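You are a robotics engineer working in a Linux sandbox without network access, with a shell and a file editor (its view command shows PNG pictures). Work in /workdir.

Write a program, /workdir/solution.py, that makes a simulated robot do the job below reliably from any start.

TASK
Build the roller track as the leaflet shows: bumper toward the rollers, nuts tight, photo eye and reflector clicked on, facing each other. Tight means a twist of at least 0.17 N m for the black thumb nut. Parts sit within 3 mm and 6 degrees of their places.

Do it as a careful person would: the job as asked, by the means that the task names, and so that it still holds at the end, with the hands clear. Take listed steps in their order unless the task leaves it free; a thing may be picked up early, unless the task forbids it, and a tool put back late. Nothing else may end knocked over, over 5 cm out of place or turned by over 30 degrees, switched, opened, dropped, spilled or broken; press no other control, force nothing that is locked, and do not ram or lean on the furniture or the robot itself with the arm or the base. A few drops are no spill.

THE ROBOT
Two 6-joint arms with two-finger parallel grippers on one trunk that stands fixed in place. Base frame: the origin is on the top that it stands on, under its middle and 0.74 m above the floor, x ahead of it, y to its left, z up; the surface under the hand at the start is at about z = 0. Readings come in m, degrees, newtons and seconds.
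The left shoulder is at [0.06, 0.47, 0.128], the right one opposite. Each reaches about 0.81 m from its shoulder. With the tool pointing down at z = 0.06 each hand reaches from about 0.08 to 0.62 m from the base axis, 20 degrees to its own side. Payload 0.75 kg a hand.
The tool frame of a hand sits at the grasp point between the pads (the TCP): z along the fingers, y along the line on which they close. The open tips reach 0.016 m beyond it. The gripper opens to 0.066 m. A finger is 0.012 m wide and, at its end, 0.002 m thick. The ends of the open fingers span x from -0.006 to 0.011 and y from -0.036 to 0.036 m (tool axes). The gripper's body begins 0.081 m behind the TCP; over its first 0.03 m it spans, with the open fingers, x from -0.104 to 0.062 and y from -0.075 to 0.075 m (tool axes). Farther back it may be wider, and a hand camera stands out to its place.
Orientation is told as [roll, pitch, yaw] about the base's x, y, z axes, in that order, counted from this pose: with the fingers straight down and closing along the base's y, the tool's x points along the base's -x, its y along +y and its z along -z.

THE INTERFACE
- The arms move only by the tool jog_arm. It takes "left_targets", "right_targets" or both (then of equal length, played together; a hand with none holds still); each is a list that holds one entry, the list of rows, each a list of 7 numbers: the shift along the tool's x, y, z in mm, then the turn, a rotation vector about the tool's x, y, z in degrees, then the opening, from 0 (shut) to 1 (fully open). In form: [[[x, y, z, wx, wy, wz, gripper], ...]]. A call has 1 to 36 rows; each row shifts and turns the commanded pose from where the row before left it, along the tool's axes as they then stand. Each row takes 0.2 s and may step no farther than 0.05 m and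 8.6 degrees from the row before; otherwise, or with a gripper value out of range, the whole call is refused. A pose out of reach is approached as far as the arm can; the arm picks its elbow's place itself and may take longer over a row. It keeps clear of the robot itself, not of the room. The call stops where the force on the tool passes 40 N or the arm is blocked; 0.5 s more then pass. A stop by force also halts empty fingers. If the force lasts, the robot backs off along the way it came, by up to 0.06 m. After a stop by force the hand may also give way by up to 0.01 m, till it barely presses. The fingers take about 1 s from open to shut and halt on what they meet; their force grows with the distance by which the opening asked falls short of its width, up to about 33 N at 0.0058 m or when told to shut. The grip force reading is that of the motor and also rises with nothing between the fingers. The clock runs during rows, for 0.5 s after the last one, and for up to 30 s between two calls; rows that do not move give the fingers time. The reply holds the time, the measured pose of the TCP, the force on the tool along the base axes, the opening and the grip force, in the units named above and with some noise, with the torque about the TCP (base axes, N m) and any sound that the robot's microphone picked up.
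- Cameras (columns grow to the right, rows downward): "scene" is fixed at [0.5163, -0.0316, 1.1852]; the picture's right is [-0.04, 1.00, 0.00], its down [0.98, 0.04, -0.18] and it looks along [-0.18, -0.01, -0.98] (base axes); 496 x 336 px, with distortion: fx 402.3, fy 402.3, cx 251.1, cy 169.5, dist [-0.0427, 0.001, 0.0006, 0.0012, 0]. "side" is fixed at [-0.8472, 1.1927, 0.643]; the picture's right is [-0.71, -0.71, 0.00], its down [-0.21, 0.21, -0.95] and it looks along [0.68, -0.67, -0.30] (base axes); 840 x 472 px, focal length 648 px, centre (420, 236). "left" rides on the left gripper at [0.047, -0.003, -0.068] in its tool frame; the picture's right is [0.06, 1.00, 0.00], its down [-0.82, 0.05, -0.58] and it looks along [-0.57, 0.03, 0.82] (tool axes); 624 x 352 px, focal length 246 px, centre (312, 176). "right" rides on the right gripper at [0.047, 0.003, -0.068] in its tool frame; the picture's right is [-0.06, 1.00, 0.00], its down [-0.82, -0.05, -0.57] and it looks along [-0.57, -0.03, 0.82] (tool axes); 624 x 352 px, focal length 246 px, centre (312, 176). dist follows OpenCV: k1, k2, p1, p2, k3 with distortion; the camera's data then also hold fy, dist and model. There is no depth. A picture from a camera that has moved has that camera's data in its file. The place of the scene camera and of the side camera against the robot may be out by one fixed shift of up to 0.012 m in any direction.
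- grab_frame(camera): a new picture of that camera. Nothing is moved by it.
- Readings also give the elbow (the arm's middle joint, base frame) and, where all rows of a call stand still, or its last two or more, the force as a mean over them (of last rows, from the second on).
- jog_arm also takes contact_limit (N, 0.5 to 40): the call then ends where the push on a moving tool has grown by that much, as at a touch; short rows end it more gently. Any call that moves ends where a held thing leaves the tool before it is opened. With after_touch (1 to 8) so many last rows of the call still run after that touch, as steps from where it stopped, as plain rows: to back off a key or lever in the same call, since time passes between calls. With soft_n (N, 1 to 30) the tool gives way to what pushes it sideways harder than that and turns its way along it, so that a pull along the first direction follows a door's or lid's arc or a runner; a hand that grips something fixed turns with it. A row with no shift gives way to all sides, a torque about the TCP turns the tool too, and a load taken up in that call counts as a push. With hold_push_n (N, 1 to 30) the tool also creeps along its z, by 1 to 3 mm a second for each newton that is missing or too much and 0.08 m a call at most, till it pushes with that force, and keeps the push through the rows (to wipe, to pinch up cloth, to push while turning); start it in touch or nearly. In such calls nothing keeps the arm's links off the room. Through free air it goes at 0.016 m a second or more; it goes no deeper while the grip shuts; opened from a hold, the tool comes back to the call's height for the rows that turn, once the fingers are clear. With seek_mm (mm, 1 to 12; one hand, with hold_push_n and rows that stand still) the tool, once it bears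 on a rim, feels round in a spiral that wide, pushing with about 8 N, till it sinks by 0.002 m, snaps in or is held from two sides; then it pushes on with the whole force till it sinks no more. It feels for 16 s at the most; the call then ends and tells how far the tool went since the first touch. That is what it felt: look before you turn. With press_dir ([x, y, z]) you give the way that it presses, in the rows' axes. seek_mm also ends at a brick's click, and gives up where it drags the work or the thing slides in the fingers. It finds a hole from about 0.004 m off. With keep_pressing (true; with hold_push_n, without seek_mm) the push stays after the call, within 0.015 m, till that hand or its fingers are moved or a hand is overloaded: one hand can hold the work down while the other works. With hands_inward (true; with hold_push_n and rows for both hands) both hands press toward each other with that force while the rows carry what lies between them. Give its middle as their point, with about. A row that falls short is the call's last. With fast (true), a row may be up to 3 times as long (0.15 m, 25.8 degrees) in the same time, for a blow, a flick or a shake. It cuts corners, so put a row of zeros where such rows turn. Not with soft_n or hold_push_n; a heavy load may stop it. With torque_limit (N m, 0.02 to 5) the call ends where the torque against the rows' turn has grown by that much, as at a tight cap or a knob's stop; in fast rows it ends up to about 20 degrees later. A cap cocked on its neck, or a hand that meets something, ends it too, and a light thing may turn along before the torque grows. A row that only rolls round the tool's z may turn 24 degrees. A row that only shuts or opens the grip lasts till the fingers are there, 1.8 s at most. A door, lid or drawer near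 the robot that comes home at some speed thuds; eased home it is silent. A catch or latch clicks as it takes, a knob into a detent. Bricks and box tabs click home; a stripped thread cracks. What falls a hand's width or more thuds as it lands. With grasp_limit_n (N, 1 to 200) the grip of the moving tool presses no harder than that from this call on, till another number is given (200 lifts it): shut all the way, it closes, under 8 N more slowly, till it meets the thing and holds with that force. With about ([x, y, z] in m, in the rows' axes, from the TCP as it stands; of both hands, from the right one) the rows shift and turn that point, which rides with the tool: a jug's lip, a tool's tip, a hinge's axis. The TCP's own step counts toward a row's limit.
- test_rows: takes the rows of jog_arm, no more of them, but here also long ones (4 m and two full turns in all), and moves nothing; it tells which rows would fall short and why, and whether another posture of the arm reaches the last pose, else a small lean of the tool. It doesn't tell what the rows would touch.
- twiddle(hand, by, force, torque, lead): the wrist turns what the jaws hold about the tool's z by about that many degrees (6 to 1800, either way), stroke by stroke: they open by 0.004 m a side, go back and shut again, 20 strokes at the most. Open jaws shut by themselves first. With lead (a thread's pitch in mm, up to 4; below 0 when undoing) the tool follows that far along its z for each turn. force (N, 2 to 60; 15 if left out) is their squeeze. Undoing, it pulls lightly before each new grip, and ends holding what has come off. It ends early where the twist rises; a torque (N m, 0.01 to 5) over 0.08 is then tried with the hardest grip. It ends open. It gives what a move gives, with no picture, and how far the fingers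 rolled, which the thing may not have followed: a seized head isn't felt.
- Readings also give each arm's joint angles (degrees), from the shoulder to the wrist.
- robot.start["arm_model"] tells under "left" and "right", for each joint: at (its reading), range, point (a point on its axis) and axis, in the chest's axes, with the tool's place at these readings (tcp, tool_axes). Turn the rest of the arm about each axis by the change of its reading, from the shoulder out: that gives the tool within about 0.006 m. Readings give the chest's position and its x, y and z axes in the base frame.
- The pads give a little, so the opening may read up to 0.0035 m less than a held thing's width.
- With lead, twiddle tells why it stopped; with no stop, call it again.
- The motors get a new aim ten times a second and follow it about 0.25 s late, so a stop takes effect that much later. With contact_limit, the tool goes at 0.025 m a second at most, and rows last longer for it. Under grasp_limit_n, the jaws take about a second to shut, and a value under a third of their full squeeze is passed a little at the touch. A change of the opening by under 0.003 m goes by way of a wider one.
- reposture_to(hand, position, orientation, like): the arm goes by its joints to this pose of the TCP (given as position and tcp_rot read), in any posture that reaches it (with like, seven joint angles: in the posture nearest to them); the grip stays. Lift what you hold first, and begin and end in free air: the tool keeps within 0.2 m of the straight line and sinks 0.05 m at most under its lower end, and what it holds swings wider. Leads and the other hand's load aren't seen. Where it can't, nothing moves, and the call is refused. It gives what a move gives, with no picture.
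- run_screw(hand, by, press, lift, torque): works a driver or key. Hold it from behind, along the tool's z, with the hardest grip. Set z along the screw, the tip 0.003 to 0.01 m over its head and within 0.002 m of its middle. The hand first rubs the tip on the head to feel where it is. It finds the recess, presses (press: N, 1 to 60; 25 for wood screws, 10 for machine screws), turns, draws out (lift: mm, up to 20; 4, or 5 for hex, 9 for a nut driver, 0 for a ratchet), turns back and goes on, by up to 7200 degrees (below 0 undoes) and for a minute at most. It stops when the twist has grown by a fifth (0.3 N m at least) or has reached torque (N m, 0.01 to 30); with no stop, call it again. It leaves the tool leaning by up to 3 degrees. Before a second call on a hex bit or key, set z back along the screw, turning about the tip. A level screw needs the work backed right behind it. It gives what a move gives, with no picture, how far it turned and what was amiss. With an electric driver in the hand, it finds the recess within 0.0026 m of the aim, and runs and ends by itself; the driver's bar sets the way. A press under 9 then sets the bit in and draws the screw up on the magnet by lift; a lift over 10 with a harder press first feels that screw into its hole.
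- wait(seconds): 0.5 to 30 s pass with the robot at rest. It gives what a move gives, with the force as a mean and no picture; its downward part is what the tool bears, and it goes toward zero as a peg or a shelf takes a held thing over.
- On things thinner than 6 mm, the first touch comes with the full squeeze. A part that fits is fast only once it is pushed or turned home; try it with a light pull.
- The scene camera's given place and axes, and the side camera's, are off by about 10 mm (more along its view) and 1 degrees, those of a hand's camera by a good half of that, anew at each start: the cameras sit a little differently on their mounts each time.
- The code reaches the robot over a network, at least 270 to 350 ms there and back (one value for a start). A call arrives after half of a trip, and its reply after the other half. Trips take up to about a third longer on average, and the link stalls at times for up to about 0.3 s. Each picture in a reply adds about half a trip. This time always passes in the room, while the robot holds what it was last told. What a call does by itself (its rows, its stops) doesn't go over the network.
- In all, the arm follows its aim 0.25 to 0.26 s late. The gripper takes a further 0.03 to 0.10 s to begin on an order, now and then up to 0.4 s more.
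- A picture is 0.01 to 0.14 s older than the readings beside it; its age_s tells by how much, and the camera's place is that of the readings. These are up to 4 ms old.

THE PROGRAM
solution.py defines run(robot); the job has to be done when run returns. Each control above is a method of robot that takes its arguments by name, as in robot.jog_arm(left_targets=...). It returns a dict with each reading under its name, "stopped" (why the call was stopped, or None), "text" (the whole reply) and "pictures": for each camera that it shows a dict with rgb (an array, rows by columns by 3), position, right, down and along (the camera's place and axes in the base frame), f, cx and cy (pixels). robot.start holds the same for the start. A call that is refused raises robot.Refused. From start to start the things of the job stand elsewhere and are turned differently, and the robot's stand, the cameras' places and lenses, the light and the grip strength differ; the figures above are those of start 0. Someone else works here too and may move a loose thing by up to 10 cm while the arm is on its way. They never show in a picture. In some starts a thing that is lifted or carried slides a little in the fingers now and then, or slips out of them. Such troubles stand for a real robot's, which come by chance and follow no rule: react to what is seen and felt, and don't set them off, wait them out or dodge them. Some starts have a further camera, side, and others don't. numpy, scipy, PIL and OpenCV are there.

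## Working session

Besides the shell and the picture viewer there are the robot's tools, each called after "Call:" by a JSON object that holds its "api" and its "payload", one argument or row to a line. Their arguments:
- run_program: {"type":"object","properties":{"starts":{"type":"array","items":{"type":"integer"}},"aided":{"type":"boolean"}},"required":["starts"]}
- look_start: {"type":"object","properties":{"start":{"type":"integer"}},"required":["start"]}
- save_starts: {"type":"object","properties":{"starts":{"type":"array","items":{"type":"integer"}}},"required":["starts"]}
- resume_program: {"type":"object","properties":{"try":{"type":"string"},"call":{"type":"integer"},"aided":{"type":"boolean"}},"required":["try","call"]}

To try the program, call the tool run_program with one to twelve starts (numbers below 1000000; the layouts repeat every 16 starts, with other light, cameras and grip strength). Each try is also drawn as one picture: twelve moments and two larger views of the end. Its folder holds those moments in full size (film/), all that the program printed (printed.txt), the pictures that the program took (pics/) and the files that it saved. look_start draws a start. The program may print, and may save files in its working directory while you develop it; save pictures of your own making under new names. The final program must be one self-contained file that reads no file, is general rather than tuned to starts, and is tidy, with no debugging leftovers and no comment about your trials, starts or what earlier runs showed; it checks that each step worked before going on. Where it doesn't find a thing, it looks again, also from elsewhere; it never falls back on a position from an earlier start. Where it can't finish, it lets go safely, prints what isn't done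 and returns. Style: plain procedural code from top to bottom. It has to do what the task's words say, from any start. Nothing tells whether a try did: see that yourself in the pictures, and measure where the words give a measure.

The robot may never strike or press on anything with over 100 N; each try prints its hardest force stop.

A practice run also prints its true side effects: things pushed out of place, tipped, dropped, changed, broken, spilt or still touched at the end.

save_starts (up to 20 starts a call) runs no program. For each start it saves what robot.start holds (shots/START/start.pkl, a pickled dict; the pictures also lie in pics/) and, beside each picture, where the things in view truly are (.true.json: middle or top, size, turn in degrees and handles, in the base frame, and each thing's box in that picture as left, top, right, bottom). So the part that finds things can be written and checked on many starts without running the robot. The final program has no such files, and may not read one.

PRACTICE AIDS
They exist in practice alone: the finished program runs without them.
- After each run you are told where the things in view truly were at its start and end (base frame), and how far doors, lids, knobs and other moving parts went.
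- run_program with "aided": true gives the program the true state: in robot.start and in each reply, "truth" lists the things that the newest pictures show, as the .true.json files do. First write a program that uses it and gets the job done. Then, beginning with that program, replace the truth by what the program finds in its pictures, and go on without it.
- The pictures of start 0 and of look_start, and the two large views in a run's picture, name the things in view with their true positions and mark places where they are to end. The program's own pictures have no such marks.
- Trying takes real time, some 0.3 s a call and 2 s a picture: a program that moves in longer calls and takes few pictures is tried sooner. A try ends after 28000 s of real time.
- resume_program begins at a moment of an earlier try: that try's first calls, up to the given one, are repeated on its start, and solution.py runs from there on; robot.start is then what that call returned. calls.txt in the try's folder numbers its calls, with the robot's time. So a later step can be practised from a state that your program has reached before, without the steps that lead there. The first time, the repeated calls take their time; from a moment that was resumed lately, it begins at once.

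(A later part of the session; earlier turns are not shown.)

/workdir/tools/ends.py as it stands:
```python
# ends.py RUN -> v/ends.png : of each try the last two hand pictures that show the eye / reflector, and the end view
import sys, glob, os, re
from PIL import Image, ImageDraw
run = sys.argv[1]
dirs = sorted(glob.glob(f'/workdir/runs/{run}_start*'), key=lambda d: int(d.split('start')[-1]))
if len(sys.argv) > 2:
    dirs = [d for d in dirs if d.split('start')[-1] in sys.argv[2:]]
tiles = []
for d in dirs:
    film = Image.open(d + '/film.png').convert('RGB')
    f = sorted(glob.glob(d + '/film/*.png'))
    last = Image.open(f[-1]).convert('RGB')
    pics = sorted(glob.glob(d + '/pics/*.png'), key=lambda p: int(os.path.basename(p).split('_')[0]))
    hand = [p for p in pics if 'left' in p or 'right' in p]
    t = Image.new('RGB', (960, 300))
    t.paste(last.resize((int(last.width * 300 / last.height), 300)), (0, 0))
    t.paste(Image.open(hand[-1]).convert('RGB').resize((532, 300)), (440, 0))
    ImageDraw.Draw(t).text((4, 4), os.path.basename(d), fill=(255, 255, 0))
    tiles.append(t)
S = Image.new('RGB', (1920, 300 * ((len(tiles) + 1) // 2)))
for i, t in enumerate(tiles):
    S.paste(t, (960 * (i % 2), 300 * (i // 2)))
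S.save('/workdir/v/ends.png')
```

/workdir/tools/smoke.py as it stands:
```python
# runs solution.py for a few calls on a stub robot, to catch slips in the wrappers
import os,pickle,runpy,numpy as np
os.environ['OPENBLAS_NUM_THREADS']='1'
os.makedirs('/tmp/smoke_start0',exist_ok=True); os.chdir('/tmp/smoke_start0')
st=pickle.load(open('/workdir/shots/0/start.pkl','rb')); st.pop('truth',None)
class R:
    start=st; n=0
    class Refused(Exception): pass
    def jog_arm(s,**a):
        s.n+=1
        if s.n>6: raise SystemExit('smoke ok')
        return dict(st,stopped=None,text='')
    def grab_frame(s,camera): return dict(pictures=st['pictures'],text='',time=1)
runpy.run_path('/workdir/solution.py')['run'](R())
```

```bash
cd /workdir; cat src/f_move.py; cat src/d_arm.py
```

```text
# ---------------------------------------------------------------- getting about and looking

def route(hand, a, b, bow):
    """Poses from a to b. The tool turns as the joints would turn it.

    Its way is straight, except in a wide swing, and is bowed aside by the given vector.
    """
    first, last = joints_for(hand, a), joints_for(hand, b)
    nearest = min(250, *(norm((T[:3, 3] - SHOULDER[hand])[:2]) for T in (a, b)))
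    path = []
    for share in np.linspace(0, 1, int(max(norm(b[:3, 3] - a[:3, 3]) / 33, np.abs(last - first).max() / 6.3)) + 2)[1:-1]:
        T = links(hand, first + share * (last - first))[-1]
        line = a[:3, 3] + share * (b[:3, 3] - a[:3, 3])
        T[:3, 3] = (line if abs(last[0] - first[0]) < 130 else [*T[:2, 3], line[2]]) + np.sin(np.pi * share) ** 0.7 * np.array(bow)
        out = (T[:3, 3] - SHOULDER[hand]) * [1, 1, 0]
        path.append(within_reach(hand, shifted(T, unit(out) * max(0, nearest - norm(out)))))
    return [a] + path + [b]


def travel(hand, goal, grip=None, height=130):
    """Goes up, across and down to a pose, around whatever stands tall."""
    a, b = (within_reach(hand, shifted(T, max(0, height - T[2, 3]) * Z)) for T in (tool(hand), goal))
    solids, load = gripper(0, 66), held(hand)
    if load:
        points = KINDS[load['kind']]['cloud']
        solids = solids + moved(block(*zip(points.min(0), points.max(0))), load['pose'])['solids']
    best = (-np.inf, None)
    for bow in ((0, 0, 0), (0, 0, 50), (-50, 0, 30), (50, 0, 30), (-110, 0, 70), (110, 0, 70), (-50, 0, 170)):
        path = route(hand, a, b, bow)
        rooms = [clearance(T, solids, world['fixtures'], 70) for T in path]
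        best = max(best, (min(rooms) - norm(bow) / 100, path), key=lambda way: way[0])
        if min(rooms) >= min(rooms[0], rooms[-1]) - 2:
            break
    return follow(hand, best[1] + [goal], grip)


def park(hand):
    """Takes a hand out of the way of the other one and of the scene camera."""
    T = pose((250, SHOULDER[hand][1], 270), 180 * Y)
    if norm(unstep(inv(T) @ tool(hand))) > 30:
        travel(hand, T)


def other(hand):
    return HANDS[hand == 'left']


def part_of_frame(thing):
    return thing['on'] == 'bed' and thing['kind'] in ('strip', 'rail')


def built():
    """The bed with the strips and rails that it already bears."""
    return join(BED, *(moved(KINDS[t['kind']]['shape'], t['pose']) for t in world['things'] if part_of_frame(t)))


def blocking(pic, things, bed=True):
    """The solids that may hide something in a picture."""
    shapes = [(KINDS[t['kind']]['shape'], where(t)) for t in things] + [(BED, world['bed'])] * bed
    if 'hand' in pic:
        hand = other(pic['hand'])
        shapes.append((join(BODY, fingers(arms[hand]['opening'])), tool(hand)))
    return [item for shape, T in shapes for item in moved(dict(shape, edges=[], tubes=[]), T)['solids']]


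def match(thing, pic, T, spread, finder=hunt):
    """Matches a thing to a picture, near the pose T."""
    shiny = thing['kind'] == 'steel roller' and thing['on'] not in HANDS
    if shiny:
        T, spread = on_shine(pic, T, spread)
    face_on = thing['kind'] == 'nut' and angle(carry(inv(T), pic['pose'][:3, 3]), Z) < 12
    fit = finder(pic, NUT_FACE if face_on else KINDS[thing['kind']]['shape'], T, spread, blocking(pic, [t for t in world['things'] if t is not thing]))
    return dict(fit, match=fit['match'] * min(1, gleam(fit['pose'], [pic]) / 0.6)) if shiny else fit


def adopt(thing, fit):
    """Keeps a matched pose, if enough of the thing shows there."""
    seen = fit['match'] > KINDS[thing['kind']]['faint']
    if seen:
        thing['pose'] = thing['pose'] @ inv(where(thing)) @ fit['pose']
    return seen


def observe(thing, pic, mm, degrees):
    return adopt(thing, match(thing, pic, where(thing), loose(where(thing), KINDS[thing['kind']]['middle'], np.array(mm), np.array(degrees))))


def at_rest(name, T):
    """The pose, set level on the table or the tray if a part lies nearly so, else None."""
    its = KINDS[name]
    twin = max(T @ its['twins'], key=lambda twin: np.abs(twin[2, :3]).max())
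    up = np.where(np.abs(twin[2, :3]) * its['size'] > 3.5, twin[2, :3], 0)
    T = turned(T, np.degrees(np.cross(twin[:3, :3] @ unit(up), Z)), carry(T, its['middle']))
    low = carry(T, its['cloud'])[:, 2].min()
    floor = min((0, TRAY), key=lambda floor: abs(low - floor))
    return shifted(T, (floor - low) * Z) if np.count_nonzero(up) == 1 and abs(low - floor) < 4.5 else None


def observe_lying(thing, pic, mm=4):
    """Matches a loose thing. A long one may have been pushed along itself, and most likely it rests level."""
    its, T = KINDS[thing['kind']], where(thing)
    if thing['kind'] == 'nut':   # how large it looks depends on the light, and does not tell how high it lies
        return observe(thing, pic, (mm, mm, 0.5), 2)
    spin_doubt, tilt_doubt = 4 if its['small'] else 2, 30 / its['size'].max()
    best = match(thing, pic, T, loose(T, its['middle'], np.array([mm, mm, 1.5 if its['small'] else mm]), spin_doubt))
    if not its['small'] and mm > 3:
        fits = [match(thing, pic, T @ pose(side * x * X), np.diag([7, mm, 2, 1, 1, 1]), track)
                for x in np.arange(17.5, 0.4 * its['size'][0], 17.5) for side in (-1, 1)]
        scores = [(fit['match'] + 0.4 * fit['ends']) * (fit['count'] > 0.7 * best['count']) for fit in fits]
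        if max(scores) > best['match'] + 0.4 * best['ends'] + 6.5 / its['size'][0]:
            best = fits[np.argmax(scores)]
            T = best['pose']
    rests = [rest for rest in (at_rest(thing['kind'], T), at_rest(thing['kind'], best['pose'])) if rest is not None]
    fits = [match(thing, pic, T, loose(T, its['middle'], np.array([mm, mm, 0.8]), np.array([tilt_doubt, tilt_doubt, spin_doubt]))) for T in rests]
    return adopt(thing, max(fits + [best], key=lambda fit: fit['match'] - its['margin'] * (fit is best)))


def between_pads(T, grip):
    """A thing's pose in the tool's frame, slid and turned between the pads as near to T as it gets."""
    return step(unstep(T @ inv(grip)) * [1, 0, 1, 0, 1, 0]) @ grip


def observe_held(thing, pic):
    """Matches a thing in the fingers, near where they took it. The other hand's view, or a clearly better match, moves that anchor."""
    own, anchor = pic['hand'] == thing['on'], thing['anchor']
    spreads = ((0.7, 0.3, 0.7), (0.6, 0.7, 0.4)) if own else ((2, 0.6, 2), (0.8, 2, 0.6)), ((6, 0.6, 5), (1.5, 7, 1))
    near, far = (match(thing, pic, tool(thing['on']) @ anchor, loose(anchor, carry(inv(anchor), 10 * Z), np.array(mm), np.array(degrees)))
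                 for mm, degrees in spreads)
    slid = far['match'] > near['match'] + KINDS[thing['kind']]['margin']
    seen = adopt(thing, far if slid else near)
    if seen and (slid or not own):
        thing['anchor'] = between_pads(thing['pose'], anchor)
    return seen


# ---------------------------------------------------------------- the arms and what is known of them

HANDS = ('left', 'right')
SHOULDER = dict(left=np.array([60, 470, 128.0]), right=np.array([60, -470, 128.0]))
MOUNT = dict(left=frame([0.0597, 0.9982, 0], [-0.5735, 0.0342, 0.8185], [47.1, -2.86, -69.3]),
             right=frame([-0.0597, 0.9982, 0], [-0.5735, -0.0342, 0.8185], [46.8, 2.8, -67.9]))
AXES = (Z, Y, Y, Z, Y, Z)
CORNERS = np.array([(x, y * side, z) for side in (-1, 1)   # the outermost points of a hand
                    for x, y, z in ((0, 0, 0), (64, 0, -85), (22, 79, -60), (-22, 79, -60), (-135, 28, -115), (-135, 28, -160))])
SLACK = np.array([0.17, 0.64, 0.46, 0.12, 0.2, 0.15])   # friction lets each joint rest about this many degrees from its aim
SHAKE = np.array([0.1, 0.17, 0.2, 0.14, 0.19, 0.17])    # and each move ends about this far off
LOCAL = np.array([0.4, 0.4, 0.4, 0.12, 0.12, 0.12])     # what offsets of the joints leave unexplained
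ERRORS = dict(left=slice(0, 15), right=slice(15, 30))   # of each arm: six joint offsets, a shift of its base, a local error
arms = {}
world = {}


class Setback(Exception):
    """A step did not go as planned and has to be taken up again."""


def joints(hand, T):
    """Waist, shoulder, elbow and the three wrist joints, for one pose or many."""
    wrist = T[..., :3, 3] - 199.8 * T[..., :3, 2] - SHOULDER[hand]
    waist = np.arctan2(wrist[..., 1], wrist[..., 0])
    bend = np.arccos(np.clip((norm(wrist) ** 2 - 306 ** 2 - 300 ** 2) / (2 * 306 * 300), -1, 1))
    lift = np.arctan2(norm(wrist[..., :2]), wrist[..., 2]) - np.arctan2(300 * np.sin(bend), 306 + 300 * np.cos(bend))
    across = np.stack([-np.sin(waist), np.cos(waist), 0 * waist], -1)
    forearm = np.stack([np.sin(lift + bend) * np.cos(waist), np.sin(lift + bend) * np.sin(waist), np.cos(lift + bend)], -1)
    R = np.stack([np.cross(across, forearm), across, forearm], -2) @ T[..., :3, :3]
    return np.degrees(np.stack([waist, lift, bend, np.arctan2(R[..., 1, 2], R[..., 0, 2]), np.arccos(np.clip(R[..., 2, 2], -1, 1)),
                                np.arctan2(R[..., 2, 1], -R[..., 2, 0])], -1))


def links(hand, angles):
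    """The pose behind each joint's link. The last is the tool's."""
    poses = [pose(SHOULDER[hand])]
    for axis, turn, length in zip(AXES, angles, (0, 306, 300, 0, 0, 199.8)):
        poses.append(poses[-1] @ pose(turn=axis * turn) @ pose(length * Z))
    return poses


def jacobian(hand, angles):
    """The step, in the base frame, that a degree of each joint gives the tool."""
    return np.transpose([adjoint(T) @ np.r_[0, 0, 0, axis] for T, axis in zip(links(hand, angles), AXES)])


def true_pose(hand, read):
    error = world['errors'][ERRORS[hand]]
    return shifted(links(hand, joints(hand, read) + error[:6])[-1], error[6:9]) @ step(error[9:])


def joints_for(hand, T):
    """The joint readings at which the tool truly is at T."""
    error = world['errors'][ERRORS[hand]]
    return joints(hand, shifted(T @ inv(step(error[9:])), -error[6:9])) - error[:6]


def tool(hand):
    return true_pose(hand, arms[hand]['read'])


def strain(hand, T):
    """Zero for an easy pose. It grows where the arm was stopped before and toward the joints' limits, and is endless beyond them or by the arm's foot."""
    angles = joints_for(hand, T)
    left = np.minimum(angles - [-135, -85, 20, -100, 15, -168], [135, 78, 158, 100, 122, 168] - angles)
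    corners = CORNERS @ np.swapaxes(T[..., :3, :3], -1, -2) + T[..., None, :3, 3] - SHOULDER[hand]
    cramped = ((norm(corners[..., :2]) < 100) & (corners[..., 2] < 120)).any(-1)
    stopped = sum(2 * np.exp(-norm((angles - then) / [12, 12, 12, 20, 20, 35]) ** 2) for then in arms[hand]['stops'])
    return np.where(cramped | (left.min(-1) < 0), np.inf, stopped + (np.maximum(0, 1 - left / [10, 10, 30, 40, 12, 30]) ** 2).sum(-1))


def listen(reply):
    world['heard'] += ''.join(reply['text'].split('heard:')[1:])


def note(reply):
    for hand in HANDS:
        if hand + '_position' in reply:
            read = pose(np.array(reply[hand + '_position']) * 1000)
            read[:3, :3] = Rotation.from_euler('xyz', reply[hand + '_tcp_rot'], degrees=True).as_matrix() * [-1, 1, -1]
            arms[hand].update(read=read, opening=reply[hand + '_opening'] * 1000, force=np.array(reply[hand + '_ft_force']))
    listen(reply)
    return reply


def held(hand):
    return next((thing for thing in world['things'] if thing['on'] == hand), None)


def lose(thing, why):
    world['lost'] = middle(thing)
    world['things'] = [t for t in world['things'] if t is not thing]
    raise Setback(f"the {thing['kind']} {why}")


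def play(hand, aims, grip=None, **options):
    """Sends the aims as rows. Gives the reply to the last call."""
    arm = arms[hand]
    arm['grip'] = arm['grip'] if grip is None else float(np.clip(grip / 66, 0, 1))
    for first in range(0, len(aims), 36):
        part = aims[first:first + 36]
        rows = [unstep(inv(a) @ b).round(4).tolist() + [arm['grip']] for a, b in zip([arm['aim']] + part, part)]
        reply = note(world['robot'].jog_arm(**{hand + '_targets': [rows]}, **options))
        arm['aim'] = part[-1]
        if reply['stopped']:
            lose_aim(hand)
            break
    for thing in filter(None, map(held, HANDS)):
        if arms[thing['on']]['opening'] < thing['width'] - 5:
            lose(thing, 'slipped out of the fingers')
    if reply['stopped'] and 'torque_limit' not in options:
        raise Setback(reply['stopped'])
    return reply


def lose_aim(hand):
    """After a stop, the aim is only known to be near the tool."""
    arm = arms[hand]
    spread = jacobian(hand, joints(hand, arm['read'])) * (SLACK + 0.5)
    arm['aim'] = arm['read']
    arm['lag_doubt'][:6] = arm['lag_doubt'][:, :6] = 0
    arm['lag_doubt'][:6, :6] = spread @ spread.T


def sag_and_slack(hand, angles):
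    """How far each joint sags from its aim, and how far friction holds it from there. The shoulder's grow with its load."""
    upper, fore = np.sin(np.radians(np.cumsum(angles[1:3])))
    load = max(0.77 * upper + 0.5 * fore, 0.1)
    return np.array([0, 1.17 * load - 0.14, 0.45 * fore, 0, 0, 0]) + arms[hand]['sag'], (SLACK + np.eye(6)[1] * 0.66 * (load - 0.67)) * arms[hand]['slack']


def learn_lag(hand, miss, lead, swept):
    """Shares out what the joints missed by among the aim itself, their sag hereabouts, and their friction."""
    arm = arms[hand]
    kept = np.r_[np.ones(6), np.full(6, np.exp(-swept / 30 - 0.03)), np.ones(6)]
    doubt = arm['lag_doubt'] * np.outer(kept, kept) + np.diag((1 - kept ** 2) * np.tile(SHAKE, 3) ** 2)
    J = jacobian(hand, joints(hand, arm['read']))
    doubt[:6, :6] += (J * np.maximum(np.abs(miss) - 1, 0.01) ** 2) @ J.T
    H = np.c_[inv(J), np.eye(6), -np.diag(lead)]
    gain = doubt @ H.T @ inv(H @ doubt @ H.T + np.diag(SHAKE ** 2))
    change = gain @ miss
    arm.update(aim=links(hand, joints(hand, arm['aim']) + inv(J) @ change[:6])[-1], sag=arm['sag'] * kept[6] + change[6:12],
               slack=(arm['slack'] + change[12:]).clip(0.6, 1.5), lag_doubt=doubt - gain @ H @ doubt)


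def spaced(poses, mm, degrees):
    """Poses along the straight legs between the given ones, in steps no longer than these."""
    out = []
    for a, b in zip(poses, poses[1:]):
        leg = unstep(inv(a) @ b)
        count = int(max(norm(leg[:3]) / mm, norm(leg[3:]) / degrees)) + 1
        out += [a @ step(leg * (k + 1) / count) for k in range(count)]
    return out


def follow(hand, path, grip=None, mm=45.0, free=True, **options):
    """Moves the tool through true poses. Each joint's aim leads by what its friction takes, and makes up for its sag."""
    arm = arms[hand]
    first = at = joints(hand, arm['read'])
    lead, aims = np.zeros(6), [arm['aim']]
    for T in spaced([tool(hand)] + path, mm * 0.8, 6.5):
        wanted = joints_for(hand, T)
        sag, slack = sag_and_slack(hand, wanted)
        lead = (lead + (wanted - at) * slack / SHAKE).clip(-slack, slack)
        at = wanted
        aims.append(links(hand, wanted + lead - sag)[-1])
    arm['stops'].append(at)
    reply = play(hand, spaced(aims, 49, 8.5), grip, **options)
    if 'out of reach' in reply['text'] and norm(tool(hand)[:3, 3] - path[-1][:3, 3]) > 10:
        raise Setback(f'the {hand} arm does not get there')
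    arm['stops'].pop()
    if free:
        learn_lag(hand, joints(hand, arm['read']) - at, lead, np.abs(at - first).max())
    return reply


def hold_at(hand, T, mm, high, points):
    """Brings the tool to T, until these points of the tool are that near to their places, sideways and in height."""
    for ease in (1, 1, 1, 1.25, 1.5, 1.75, 2, 2.5):
        off = np.reshape(carry(tool(hand), points) - carry(T, points), (-1, 3))
        if norm(off[:, :2]).max() < mm * ease and np.abs(off[:, 2]).max() < high * ease:
            return
        follow(hand, [T])
    arms[hand]['stops'].append(joints_for(hand, T))
    raise Setback(f'the {hand} hand does not come to its place')


def within_reach(hand, T):
    """The pose, tipped outward and drawn toward the shoulder as far as is needed."""
    angles = joints_for(hand, T)
    T = turned(T, -links(hand, angles)[5][:3, 1] * max(0, angles[4] - 121), T[:3, 3])
    wrist = T[:3, 3] - 199.8 * T[:3, 2] - SHOULDER[hand]
    out = norm(wrist[:2])
    return shifted(T, np.r_[wrist[:2] / out * min(0, np.sqrt(max(590 ** 2 - wrist[2] ** 2, 0)) - out), 0])


def grab(camera):
    reply = world['robot'].grab_frame(camera=camera)
    listen(reply)
    return prepare(reply['pictures'][camera])


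def look(hand):
    """A picture from a hand's camera, with the best guess of where it was taken."""
    arm, local = arms[hand], slice(ERRORS[hand].stop - 6, ERRORS[hand].stop)
    pic = grab(hand)
    arm['read'] = pic['read'] @ inv(MOUNT[hand])
    way = unstep(inv(arm['looked']) @ arm['read'])
    kept = np.ones(33)
    kept[local] = np.exp(-norm(way[:3]) / 150 - norm(way[3:]) / 40)
    world['errors'] = world['errors'] * kept
    world['doubt'] = world['doubt'] * np.outer(kept, kept)
    world['doubt'][local, local] += np.diag((1 - kept[local] ** 2) * LOCAL ** 2)
    arm['looked'] = arm['read']
    pic.update(hand=hand, pose=tool(hand) @ arm['mount'], fingers=moved(fingers(arm['opening']), inv(arm['mount']))['solids'])
    return pic


def find_mount(hand, pic):
    """Where the camera truly sits, from the fingers in its picture."""
    pic = dict(pic, pose=MOUNT[hand], fingers=())
    fits = [track(pic, finger_edges(arms[hand]['opening']), pose(z * Z), np.diag([4, 3, 3, 0.4, 0.4, 0.4])) for z in range(-15, 16, 5)]
    best = max(fits, key=lambda fit: fit['match'])
    arms[hand]['mount'] = inv(best['pose']) @ MOUNT[hand]
    return best['match']


def unsettle_bed(mm):
    world['doubt'][30:, 30:] += np.diag([mm, mm, mm / 3]) ** 2


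def sight_bed(pic):
    """Matches the bed to a hand's picture, and learns from it where the bed is and how the arm's readings err."""
    hand, bed = pic['hand'], world['bed']
    angles = joints(hand, arms[hand]['read']) + world['errors'][ERRORS[hand]][:6]
    H = np.zeros((6, 33))
    H[:, ERRORS[hand]] = -adjoint(inv(bed)) @ np.c_[jacobian(hand, angles), np.eye(6)[:, :3], adjoint(tool(hand))]
    H[[0, 1, 5], [30, 31, 32]] = 1
    spread = np.linalg.cholesky(H @ world['doubt'] @ H.T)
    fit = hunt(pic, built(), bed, 1.5 * spread, blocking(pic, [t for t in world['things'] if not part_of_frame(t)], False))
    if fit['match'] > 0.3:
        world['doubt'] = np.linalg.inv(np.linalg.inv(world['doubt']) + H.T @ fit['told'] @ H)
        change = world['doubt'] @ H.T @ fit['told'] @ fit['seen']
        world['errors'] = world['errors'] + np.r_[change[:30], 0, 0, 0]
        world['bed'] = bed @ pose((change[30], change[31], 0), change[32] * Z)
        pic['pose'] = tool(hand) @ arms[hand]['mount']
    return fit


def begin(robot):
    """Sets up what is known at the start. The doubt covers the errors of both arms and the place and turn of the bed."""
    arm_doubt = np.r_[1, 0.6, 0.6, 3, 2.2, 2.2, 6, 4, 1.5, LOCAL]
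    world.update(robot=robot, bed=pose(-999 * Z), errors=np.zeros(33), doubt=np.diag(np.r_[arm_doubt, arm_doubt, 10, 10, 1.5] ** 2), heard='',
                 things=[], bare=False, surveys=0, overview={}, lost=None, misses=[], bad_grips=[])
    for hand in HANDS:
        arms[hand] = dict(grip=1.0, mount=MOUNT[hand], stops=[], sag=np.zeros(6), slack=np.ones(6),
                          lag_doubt=np.diag(np.r_[np.zeros(6), SHAKE, np.full(6, 0.2)] ** 2))
    note(robot.start)
    for hand in HANDS:
        lose_aim(hand)
        arms[hand]['looked'] = arms[hand]['read']
```

```bash
cd /workdir; cat tools/mk.py; cat dev/full.py
```

```text
# mk.py experiment.py : solution.py = src/* + dev/hook.py + experiment
import glob,sys
s=''.join(open(f).read() for f in sorted(glob.glob('/workdir/src/*.py')))
if len(sys.argv)==1: s=''.join(l for l in s.splitlines(True) if not l.lstrip().startswith('log('))
if len(sys.argv)>1: s+='\n\n'+open('/workdir/dev/hook.py').read()+'\n\n'+''.join(open(f).read() for f in sys.argv[1:])
compile(s,'solution.py','exec'); open('/workdir/solution.py','w').write(s)
_S['limit']=3300
def print(*a): log('PRINT',*a)
_persist=persist
def persist(what,*a):
    log('=====',what,f'cpu {time.process_time():.0f}')
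    try: r=_persist(what,*a)
    except Exception as e:
        if 'dev time' in str(e): raise
        log('CRASH',traceback.format_exc()); r=False
    _S['step']=_S.get('step',0)+1
    if not r:
        log('FAILED',what); _S['fails']=_S.get('fails',0)+1
        if _S['fails']>2 or 'bed' in what or 'strip' in what: return False
        _persist('clear',lambda:(draw_back(),stand_clear()))
    checkpoint(f"{_S['step']:02d}"); return True
run=dev(run)
```

```bash
cd /workdir; python tools/mk.py dev/full.py && python tools/smoke.py 2>&1 | tail -5
```

```text
smoke ok
```

Call:
{"api": "run_program", "payload": {
  "starts": [146,145,148,144],
  "aided": true
}}

```text
start 146: the program ran to its end; ended at 2045 s after 1029 calls; force stops 0; side effects: none; picture: runs/028_start146/film.png
truly, at the start (base frame, m): roller track bed middle [0.28, 0.054, 0.033], turned 180.0 degrees; white bearing strip middle [0.302, 0.363, 0.018], turned 0.0 degrees; teal guide rail middle [0.309, 0.551, 0.006], turned -16.0 degrees; white bearing strip middle [0.302, 0.318, 0.018], turned 0.0 degrees; teal guide rail middle [0.342, 0.416, 0.014], turned 4.0 degrees; steel roller middle [0.025, -0.129, 0.01], turned -91.0 degrees; steel roller middle [0.354, -0.108, 0.01], turned 109.0 degrees; steel roller middle [0.283, -0.244, 0.018], turned 0.0 degrees; steel roller middle [0.462, -0.424, 0.01], turned -89.0 degrees; steel roller middle [0.359, -0.244, 0.018], turned 0.0 degrees; steel roller middle [0.435, -0.244, 0.018], turned 0.0 degrees; orange brake roller middle [0.556, -0.323, 0.01], turned 30.0 degrees; orange brake roller middle [0.397, -0.244, 0.018], turned 0.0 degrees; yellow end stop middle [0.368, 0.268, 0.034], turned -90.0 degrees; black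 thumb nut middle [0.271, -0.459, 0.007], turned 92.0 degrees; black thumb nut middle [0.185, -0.38, 0.015], turned -16.0 degrees
truly, at the end (base frame, m): roller track bed middle [0.28, 0.053, 0.033], turned 179.0 degrees; white bearing strip middle [0.293, -0.013, 0.028], turned 179.0 degrees; teal guide rail middle [0.292, -0.012, 0.044], turned -1.0 degrees; white bearing strip middle [0.295, 0.117, 0.028], turned 179.0 degrees; teal guide rail middle [0.293, 0.117, 0.044], turned 179.0 degrees; steel roller middle [0.416, 0.051, 0.03], turned 179.0 degrees; steel roller middle [0.276, 0.052, 0.03], turned 0.0 degrees; steel roller middle [0.347, 0.052, 0.03], turned 179.0 degrees; steel roller middle [0.242, 0.054, 0.03], turned 179.0 degrees; steel roller middle [0.382, 0.052, 0.03], turned 179.0 degrees; steel roller middle [0.311, 0.052, 0.03], turned 179.0 degrees; orange brake roller middle [0.172, 0.055, 0.03], turned 179.0 degrees; orange brake roller middle [0.206, 0.053, 0.03], turned 180.0 degrees; yellow end stop middle [0.135, 0.054, 0.036], turned 179.0 degrees; black thumb nut middle [0.398, -0.013, 0.056], turned -85.0 degrees; black thumb nut middle [0.399, 0.117, 0.056], turned 55.0 degrees

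start 145: the program ran to its end; ended at 2127 s after 994 calls; force stops 0; side effects: none; picture: runs/028_start145/film.png
truly, at the start (base frame, m): roller track bed middle [0.306, 0.015, 0.033], turned 17.0 degrees; white bearing strip middle [0.449, 0.503, 0.01], turned 0.0 degrees; teal guide rail middle [0.397, 0.416, 0.014], turned 5.0 degrees; white bearing strip middle [0.326, 0.275, 0.018], turned 0.0 degrees; teal guide rail middle [0.327, 0.365, 0.014], turned 0.0 degrees; steel roller middle [0.077, -0.304, 0.01], turned 42.0 degrees; steel roller middle [0.262, -0.311, 0.018], turned 0.0 degrees; steel roller middle [0.224, -0.172, 0.01], turned -87.0 degrees; steel roller middle [0.376, -0.311, 0.018], turned 0.0 degrees; steel roller middle [0.605, -0.249, 0.01], turned -173.0 degrees; steel roller middle [0.287, -0.505, 0.01], turned 99.0 degrees; orange brake roller middle [0.3, -0.311, 0.018], turned 0.0 degrees; orange brake roller middle [0.452, -0.31, 0.018], turned 0.0 degrees; yellow end stop middle [0.392, 0.225, 0.034], turned -90.0 degrees; black thumb nut middle [0.171, -0.352, 0.007], turned 37.0 degrees; black thumb nut middle [0.504, -0.336, 0.015], turned 112.0 degrees
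truly, at the end (base frame, m): roller track bed middle [0.306, 0.016, 0.033], turned 16.0 degrees; white bearing strip middle [0.312, -0.05, 0.028], turned -164.0 degrees; teal guide rail middle [0.276, 0.075, 0.044], turned 16.0 degrees; white bearing strip middle [0.276, 0.076, 0.028], turned 16.0 degrees; teal guide rail middle [0.312, -0.049, 0.044], turned 16.0 degrees; steel roller middle [0.244, -0.001, 0.03], turned -164.0 degrees; steel roller middle [0.344, 0.029, 0.03], turned -164.0 degrees; steel roller middle [0.311, 0.019, 0.03], turned -164.0 degrees; steel roller middle [0.276, 0.009, 0.03], turned -164.0 degrees; steel roller middle [0.21, -0.01, 0.03], turned 16.0 degrees; steel roller middle [0.176, -0.019, 0.03], turned 16.0 degrees; orange brake roller middle [0.378, 0.039, 0.03], turned -164.0 degrees; orange brake roller middle [0.411, 0.048, 0.03], turned -164.0 degrees; yellow end stop middle [0.446, 0.057, 0.036], turned 16.0 degrees; black thumb nut middle [0.376, 0.104, 0.056], turned -142.0 degrees; black thumb nut middle [0.211, -0.079, 0.056], turned -127.0 degrees

start 148: the program ran to its end; ended at 2001 s after 938 calls; force stops 0; side effects: none; picture: runs/028_start148/film.png
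truly, at the start (base frame, m): roller track bed middle [0.265, -0.065, 0.033], turned -90.0 degrees; white bearing strip middle [0.306, 0.251, 0.018], turned -1.0 degrees; teal guide rail middle [0.307, 0.341, 0.014], turned -1.0 degrees; white bearing strip middle [0.382, 0.438, 0.01], turned 1.0 degrees; teal guide rail middle [0.234, 0.382, 0.006], turned 180.0 degrees; steel roller middle [-0.015, -0.223, 0.01], turned -172.0 degrees; steel roller middle [0.327, -0.587, 0.01], turned -122.0 degrees; steel roller middle [0.428, -0.036, 0.01], turned -19.0 degrees; steel roller middle [0.321, -0.344, 0.018], turned 0.0 degrees; steel roller middle [0.359, -0.344, 0.018], turned 0.0 degrees; steel roller middle [0.435, -0.344, 0.018], turned 0.0 degrees; orange brake roller middle [0.245, -0.344, 0.018], turned 0.0 degrees; orange brake roller middle [0.397, -0.344, 0.018], turned 0.0 degrees; yellow end stop middle [0.371, 0.155, 0.034], turned -91.0 degrees; black thumb nut middle [0.282, -0.49, 0.008], turned -73.0 degrees; black thumb nut middle [0.213, -0.45, 0.015], turned 141.0 degrees
truly, at the end (base frame, m): roller track bed middle [0.265, -0.066, 0.033], turned -90.0 degrees; white bearing strip middle [0.2, -0.053, 0.028], turned -90.0 degrees; teal guide rail middle [0.33, -0.053, 0.044], turned -90.0 degrees; white bearing strip middle [0.33, -0.052, 0.028], turned -90.0 degrees; teal guide rail middle [0.2, -0.053, 0.044], turned 90.0 degrees; steel roller middle [0.265, -0.104, 0.03], turned 90.0 degrees; steel roller middle [0.265, 0.07, 0.03], turned 90.0 degrees; steel roller middle [0.266, -0.069, 0.03], turned -90.0 degrees; steel roller middle [0.266, 0.0, 0.03], turned -90.0 degrees; steel roller middle [0.265, 0.035, 0.03], turned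 -90.0 degrees; steel roller middle [0.264, -0.035, 0.03], turned -90.0 degrees; orange brake roller middle [0.266, -0.175, 0.03], turned 90.0 degrees; orange brake roller middle [0.265, -0.14, 0.03], turned -90.0 degrees; yellow end stop middle [0.266, -0.21, 0.036], turned -90.0 degrees; black thumb nut middle [0.2, -0.157, 0.056], turned -131.0 degrees; black thumb nut middle [0.33, 0.053, 0.056], turned -3.0 degrees

start 144: the program ran to its end; ended at 1968 s after 907 calls; force stops 0; side effects: none; picture: runs/028_start144/film.png
truly, at the start (base frame, m): roller track bed middle [0.335, -0.007, 0.033], turned 9.0 degrees; white bearing strip middle [0.426, 0.314, 0.018], turned 178.0 degrees; teal guide rail middle [0.36, 0.393, 0.014], turned 0.0 degrees; white bearing strip middle [0.458, 0.251, 0.018], turned 0.0 degrees; teal guide rail middle [0.36, 0.348, 0.014], turned 0.0 degrees; steel roller middle [0.275, -0.299, 0.018], turned -110.0 degrees; steel roller middle [0.201, -0.189, 0.01], turned 85.0 degrees; steel roller middle [0.573, -0.467, 0.01], turned 151.0 degrees; steel roller middle [0.371, -0.294, 0.018], turned 0.0 degrees; steel roller middle [0.56, -0.332, 0.01], turned -57.0 degrees; steel roller middle [0.446, -0.519, 0.01], turned -173.0 degrees; orange brake roller middle [0.074, -0.285, 0.01], turned 172.0 degrees; orange brake roller middle [0.411, -0.171, 0.014], turned 178.0 degrees; yellow end stop middle [0.426, 0.208, 0.034], turned -90.0 degrees; black thumb nut middle [0.207, -0.469, 0.007], turned 162.0 degrees; black thumb nut middle [0.321, -0.222, 0.015], turned -150.0 degrees
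truly, at the end (base frame, m): roller track bed middle [0.335, -0.006, 0.033], turned 9.0 degrees; white bearing strip middle [0.332, -0.071, 0.028], turned 9.0 degrees; teal guide rail middle [0.312, 0.057, 0.044], turned -171.0 degrees; white bearing strip middle [0.312, 0.057, 0.028], turned 9.0 degrees; teal guide rail middle [0.332, -0.071, 0.044], turned 9.0 degrees; steel roller middle [0.235, -0.02, 0.03], turned 9.0 degrees; steel roller middle [0.27, -0.016, 0.03], turned -171.0 degrees; steel roller middle [0.338, -0.004, 0.03], turned 9.0 degrees; steel roller middle [0.305, -0.009, 0.03], turned -171.0 degrees; steel roller middle [0.201, -0.026, 0.03], turned -171.0 degrees; steel roller middle [0.374, 0.002, 0.03], turned 9.0 degrees; orange brake roller middle [0.409, 0.008, 0.03], turned 9.0 degrees; orange brake roller middle [0.443, 0.012, 0.03], turned 9.0 degrees; yellow end stop middle [0.478, 0.017, 0.036], turned 9.0 degrees; black thumb nut middle [0.415, 0.073, 0.056], turned 29.0 degrees; black thumb nut middle [0.228, -0.089, 0.056], turned 146.0 degrees
```

```bash
cd /workdir; for s in 146 145 148 144; do echo "== $s"; cat runs/028_start$s/printed.txt | tail -5; grep -a "PRINT\|CRASH\|FAILED" runs/028_start$s/log.txt | cut -c1-170; done
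```

```text
== 146
[365 765s] PRINT fit the rail: the left hand does not come to its place
[483 1049s] PRINT fit the nut: stopped in row 1 (right hand): the held thing left the tool; the commanded pose is now the measured one
[954 1890s] PRINT fit the reflector: the reflector does not go home
[1029 2045s] PRINT The roller track is built.
== 145
[408 889s] PRINT fit the rail: the left hand does not come to its place
[994 2127s] PRINT The roller track is built.
== 148
[938 2001s] PRINT The roller track is built.
== 144
[71 185s] PRINT fit the strip: the strip slipped out of the fingers
[829 1775s] PRINT fit the photo eye: the left arm does not get there
[907 1968s] PRINT The roller track is built.
```

```bash
cd /workdir; for d in runs/028_start* runs/027_start137 runs/027_start142 runs/027_start148; do echo "$d: $(ls -lt --time-style=+%H:%M $d | sed -n 2p | awk '{print $6,$7}') oldest $(ls -lt --time-style=+%H:%M $d | tail -1 | awk '{print $6,$7}')"; done; ls -lt --time-style=+%H:%M runs/028_start146/ck_*.pkl | awk '{print $6,$7}' | sed -n '1p;$p'; ls -lt --time-style=+%H:%M runs/028_start144/ck_*.pkl | awk '{print $6,$7}' | sed -n '1p;$p'; ls -l --time-style=+%H:%M solution_027.py solution.py; nproc; uptime; df -h /workdir | tail -1
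```

```text
runs/028_start144: 15:55 film oldest 00:00 film.png
runs/028_start145: 16:04 film oldest 00:00 film.png
runs/028_start146: 16:00 film oldest 00:00 film.png
runs/028_start148: 15:58 film oldest 00:00 film.png
runs/027_start137: 14:03 film oldest 00:00 film.png
runs/027_start142: 13:59 film oldest 00:00 film.png
runs/027_start148: 14:06 film oldest 00:00 film.png
15:59 runs/028_start146/ck_21.pkl
15:01 runs/028_start146/ck_01.pkl
15:54 runs/028_start144/ck_21.pkl
15:01 runs/028_start144/ck_01.pkl
-rw-r--r-- 1 agent agent 118085 14:58 solution.py
-rw-r--r-- 1 agent agent 110571 13:07 solution_027.py
2
 16:21:40 up 20:23,  0 users,  load average: 0.08, 0.02, 0.05
/dev/vda        252G   19G   63G  23% /
```

```bash
cd /workdir; python tools/ends.py 028; sed -n '/483 1049s/,+3p' runs/028_start146/log.txt | cut -c1-200; grep -a -B14 -A14 "held thing left the tool" runs/028_start146/log.txt | cut -c1-190 | head -60
```

```text
[483 1049s]   > jog_arm {'grasp_limit_n': 12} F [9.4, 10.1, 2.4] M [-0.2, 0.16, 0.03] open 0.0063 0.1 stopped in row 1 (right hand): the held thing left the tool; the commanded pose is now the measure
[483 1049s] PRINT fit the nut: stopped in row 1 (right hand): the held thing left the tool; the commanded pose is now the measured one
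[485 1052s] STROKES right -150 150
[487 1054s]   p145 BED m0.61 n693 [-0.65  0.15 -0.01 -0.   -0.03  0.02] sd [0.7 0.2 0.3 0.3 0.2 0.1] 0.1s
[472 1033s]   p142 BED m0.56 n481 [ 0.07 -0.23 -0.23  0.16 -0.02  0.13] sd [0.2 0.1 0.2 0.2 0.3 0.1] 0.1s
[472 1033s]   p142 NUT m0.39 n78 [-0.66 -0.01 -0.13 -0.01 -0.03  0.02] sd [ 0.3  0.4  0.5  2.2  1.4 91.3] 0.0s
[472 1033s]   p142 NUT m0.43 n77 [-1.24  0.52  0.9   0.58  1.68 -0.04] sd [ 0.3  0.4  0.4  1.8  1.3 51.7] 0.1s
[472 1033s] down 16 [-0.08 -0.58  8.6  -0.08 -0.58  8.6 ] TRUE-est [-0.7  0.1 -1.1] yaw 122 tilt 1
[473 1035s] seated 2 [0.49 0.08 6.5  0.49 0.08 6.5 ] [ 9.4 13.6  2.5] TRUE-est [-0.3 -0.6 -1. ] yaw 124 tilt 0
[476 1039s]   p143 BED m0.61 n780 [ 0.93 -0.25 -0.29  0.03 -0.08 -0.04] sd [0.2 0.2 0.3 0.2 0.2 0.1] 0.1s
[476 1039s]   p143 NUT_FACE m0.53 n69 [-0.44  0.67  0.21 -0.05 -0.06 -0.  ] sd [  0.6   1.    1.4   4.8   2.9 100. ] 0.0s
[476 1039s]   p143 NUT_FACE m0.56 n61 [-1.12  1.18  6.41 -0.14 -0.6   0.  ] sd [  2.    2.    1.6   9.5   8.7 100. ] 0.1s
[476 1039s] result [-0.72  0.37  0.21 -0.72  0.37  0.21] [-0.05 -0.06 -0.  ] TRUE-est [ 0.9 -1.  -0.7] yaw 124 tilt 0
[476 1039s] STROKES right -150 150
[478 1041s]   p144 BED m0.62 n608 [ 0.1  -0.85 -0.1   0.04 -0.05  0.  ] sd [0.5 0.2 0.2 0.2 0.2 0.1] 0.1s
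[478 1041s]   p144 NUT m0.46 n84 [-0.54  0.22 -0.19 -0.03 -0.02  0.  ] sd [ 0.7  0.4  0.8  2.2  2.3 34.1] 0.0s
[478 1041s] NUT 6.0 [-0.54  0.22  5.81] TRUE-est [ 0.7 -0.8 -0.3] yaw 124 tilt 0
[482 1046s]   hold_at 4 [ 0.1 -1.   0.9]
[483 1049s]   > jog_arm {'grasp_limit_n': 12} F [9.4, 10.1, 2.4] M [-0.2, 0.16, 0.03] open 0.0063 0.1 stopped in row 1 (right hand): the held thing left the tool; the commanded pose is now t
[483 1049s] PRINT fit the nut: stopped in row 1 (right hand): the held thing left the tool; the commanded pose is now the measured one
[485 1052s] STROKES right -150 150
[487 1054s]   p145 BED m0.61 n693 [-0.65  0.15 -0.01 -0.   -0.03  0.02] sd [0.7 0.2 0.3 0.3 0.2 0.1] 0.1s
[487 1054s]   p145 NUT m0.47 n84 [ 0.14  0.39 -0.07 -0.03  0.04  0.  ] sd [ 0.6  0.5  0.7  2.4  2.1 99.2] 0.0s
[487 1054s] NUT 6.0 [0.14 0.39 5.93] TRUE-est [ 0.  -0.9 -0.4] yaw 126 tilt 0
[491 1058s]   hold_at 4 [ 0.5 -0.2  1.8]
[493 1064s] ROLLED 299.23384360967606 None 21.6 [ 0.63 -2.52  5.12]
[496 1069s]   p146 BED m0.55 n622 [-0.67  0.15  0.13  0.03 -0.03  0.11] sd [0.3 0.2 0.2 0.2 0.4 0.1] 0.1s
[496 1069s]   p146 NUT m0.46 n88 [-0.34  0.4   1.2  -0.06 -0.03 -0.  ] sd [ 0.5  0.3  0.5  1.5  1.4 97.6] 0.0s
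[496 1069s] NUT 5.168794878862011 [-0.34  0.4   6.36] TRUE-est [ 0.6 -0.7 -0.9] yaw -162 tilt 0
[502 1076s]   hold_at 6 [-0.5 -0.9 -1.4]
[504 1082s] ROLLED 299.46911587526324 None 22.1 [ 1.65 -0.49  3.57]
[507 1087s]   p147 BED m0.53 n560 [ 0.21  0.03  0.04  0.02 -0.03  0.01] sd [0.3 0.2 0.3 0.2 0.4 0.1] 0.1s
[507 1087s]   p147 NUT m0.48 n89 [-0.31  0.32  1.12 -0.05  0.   -0.  ] sd [ 0.4  0.3  0.4  1.3  1.1 96.7] 0.0s
[507 1087s] NUT 4.336936223652945 [-0.31  0.32  5.46] TRUE-est [ 0.6 -0.6 -1. ] yaw -112 tilt 0
```

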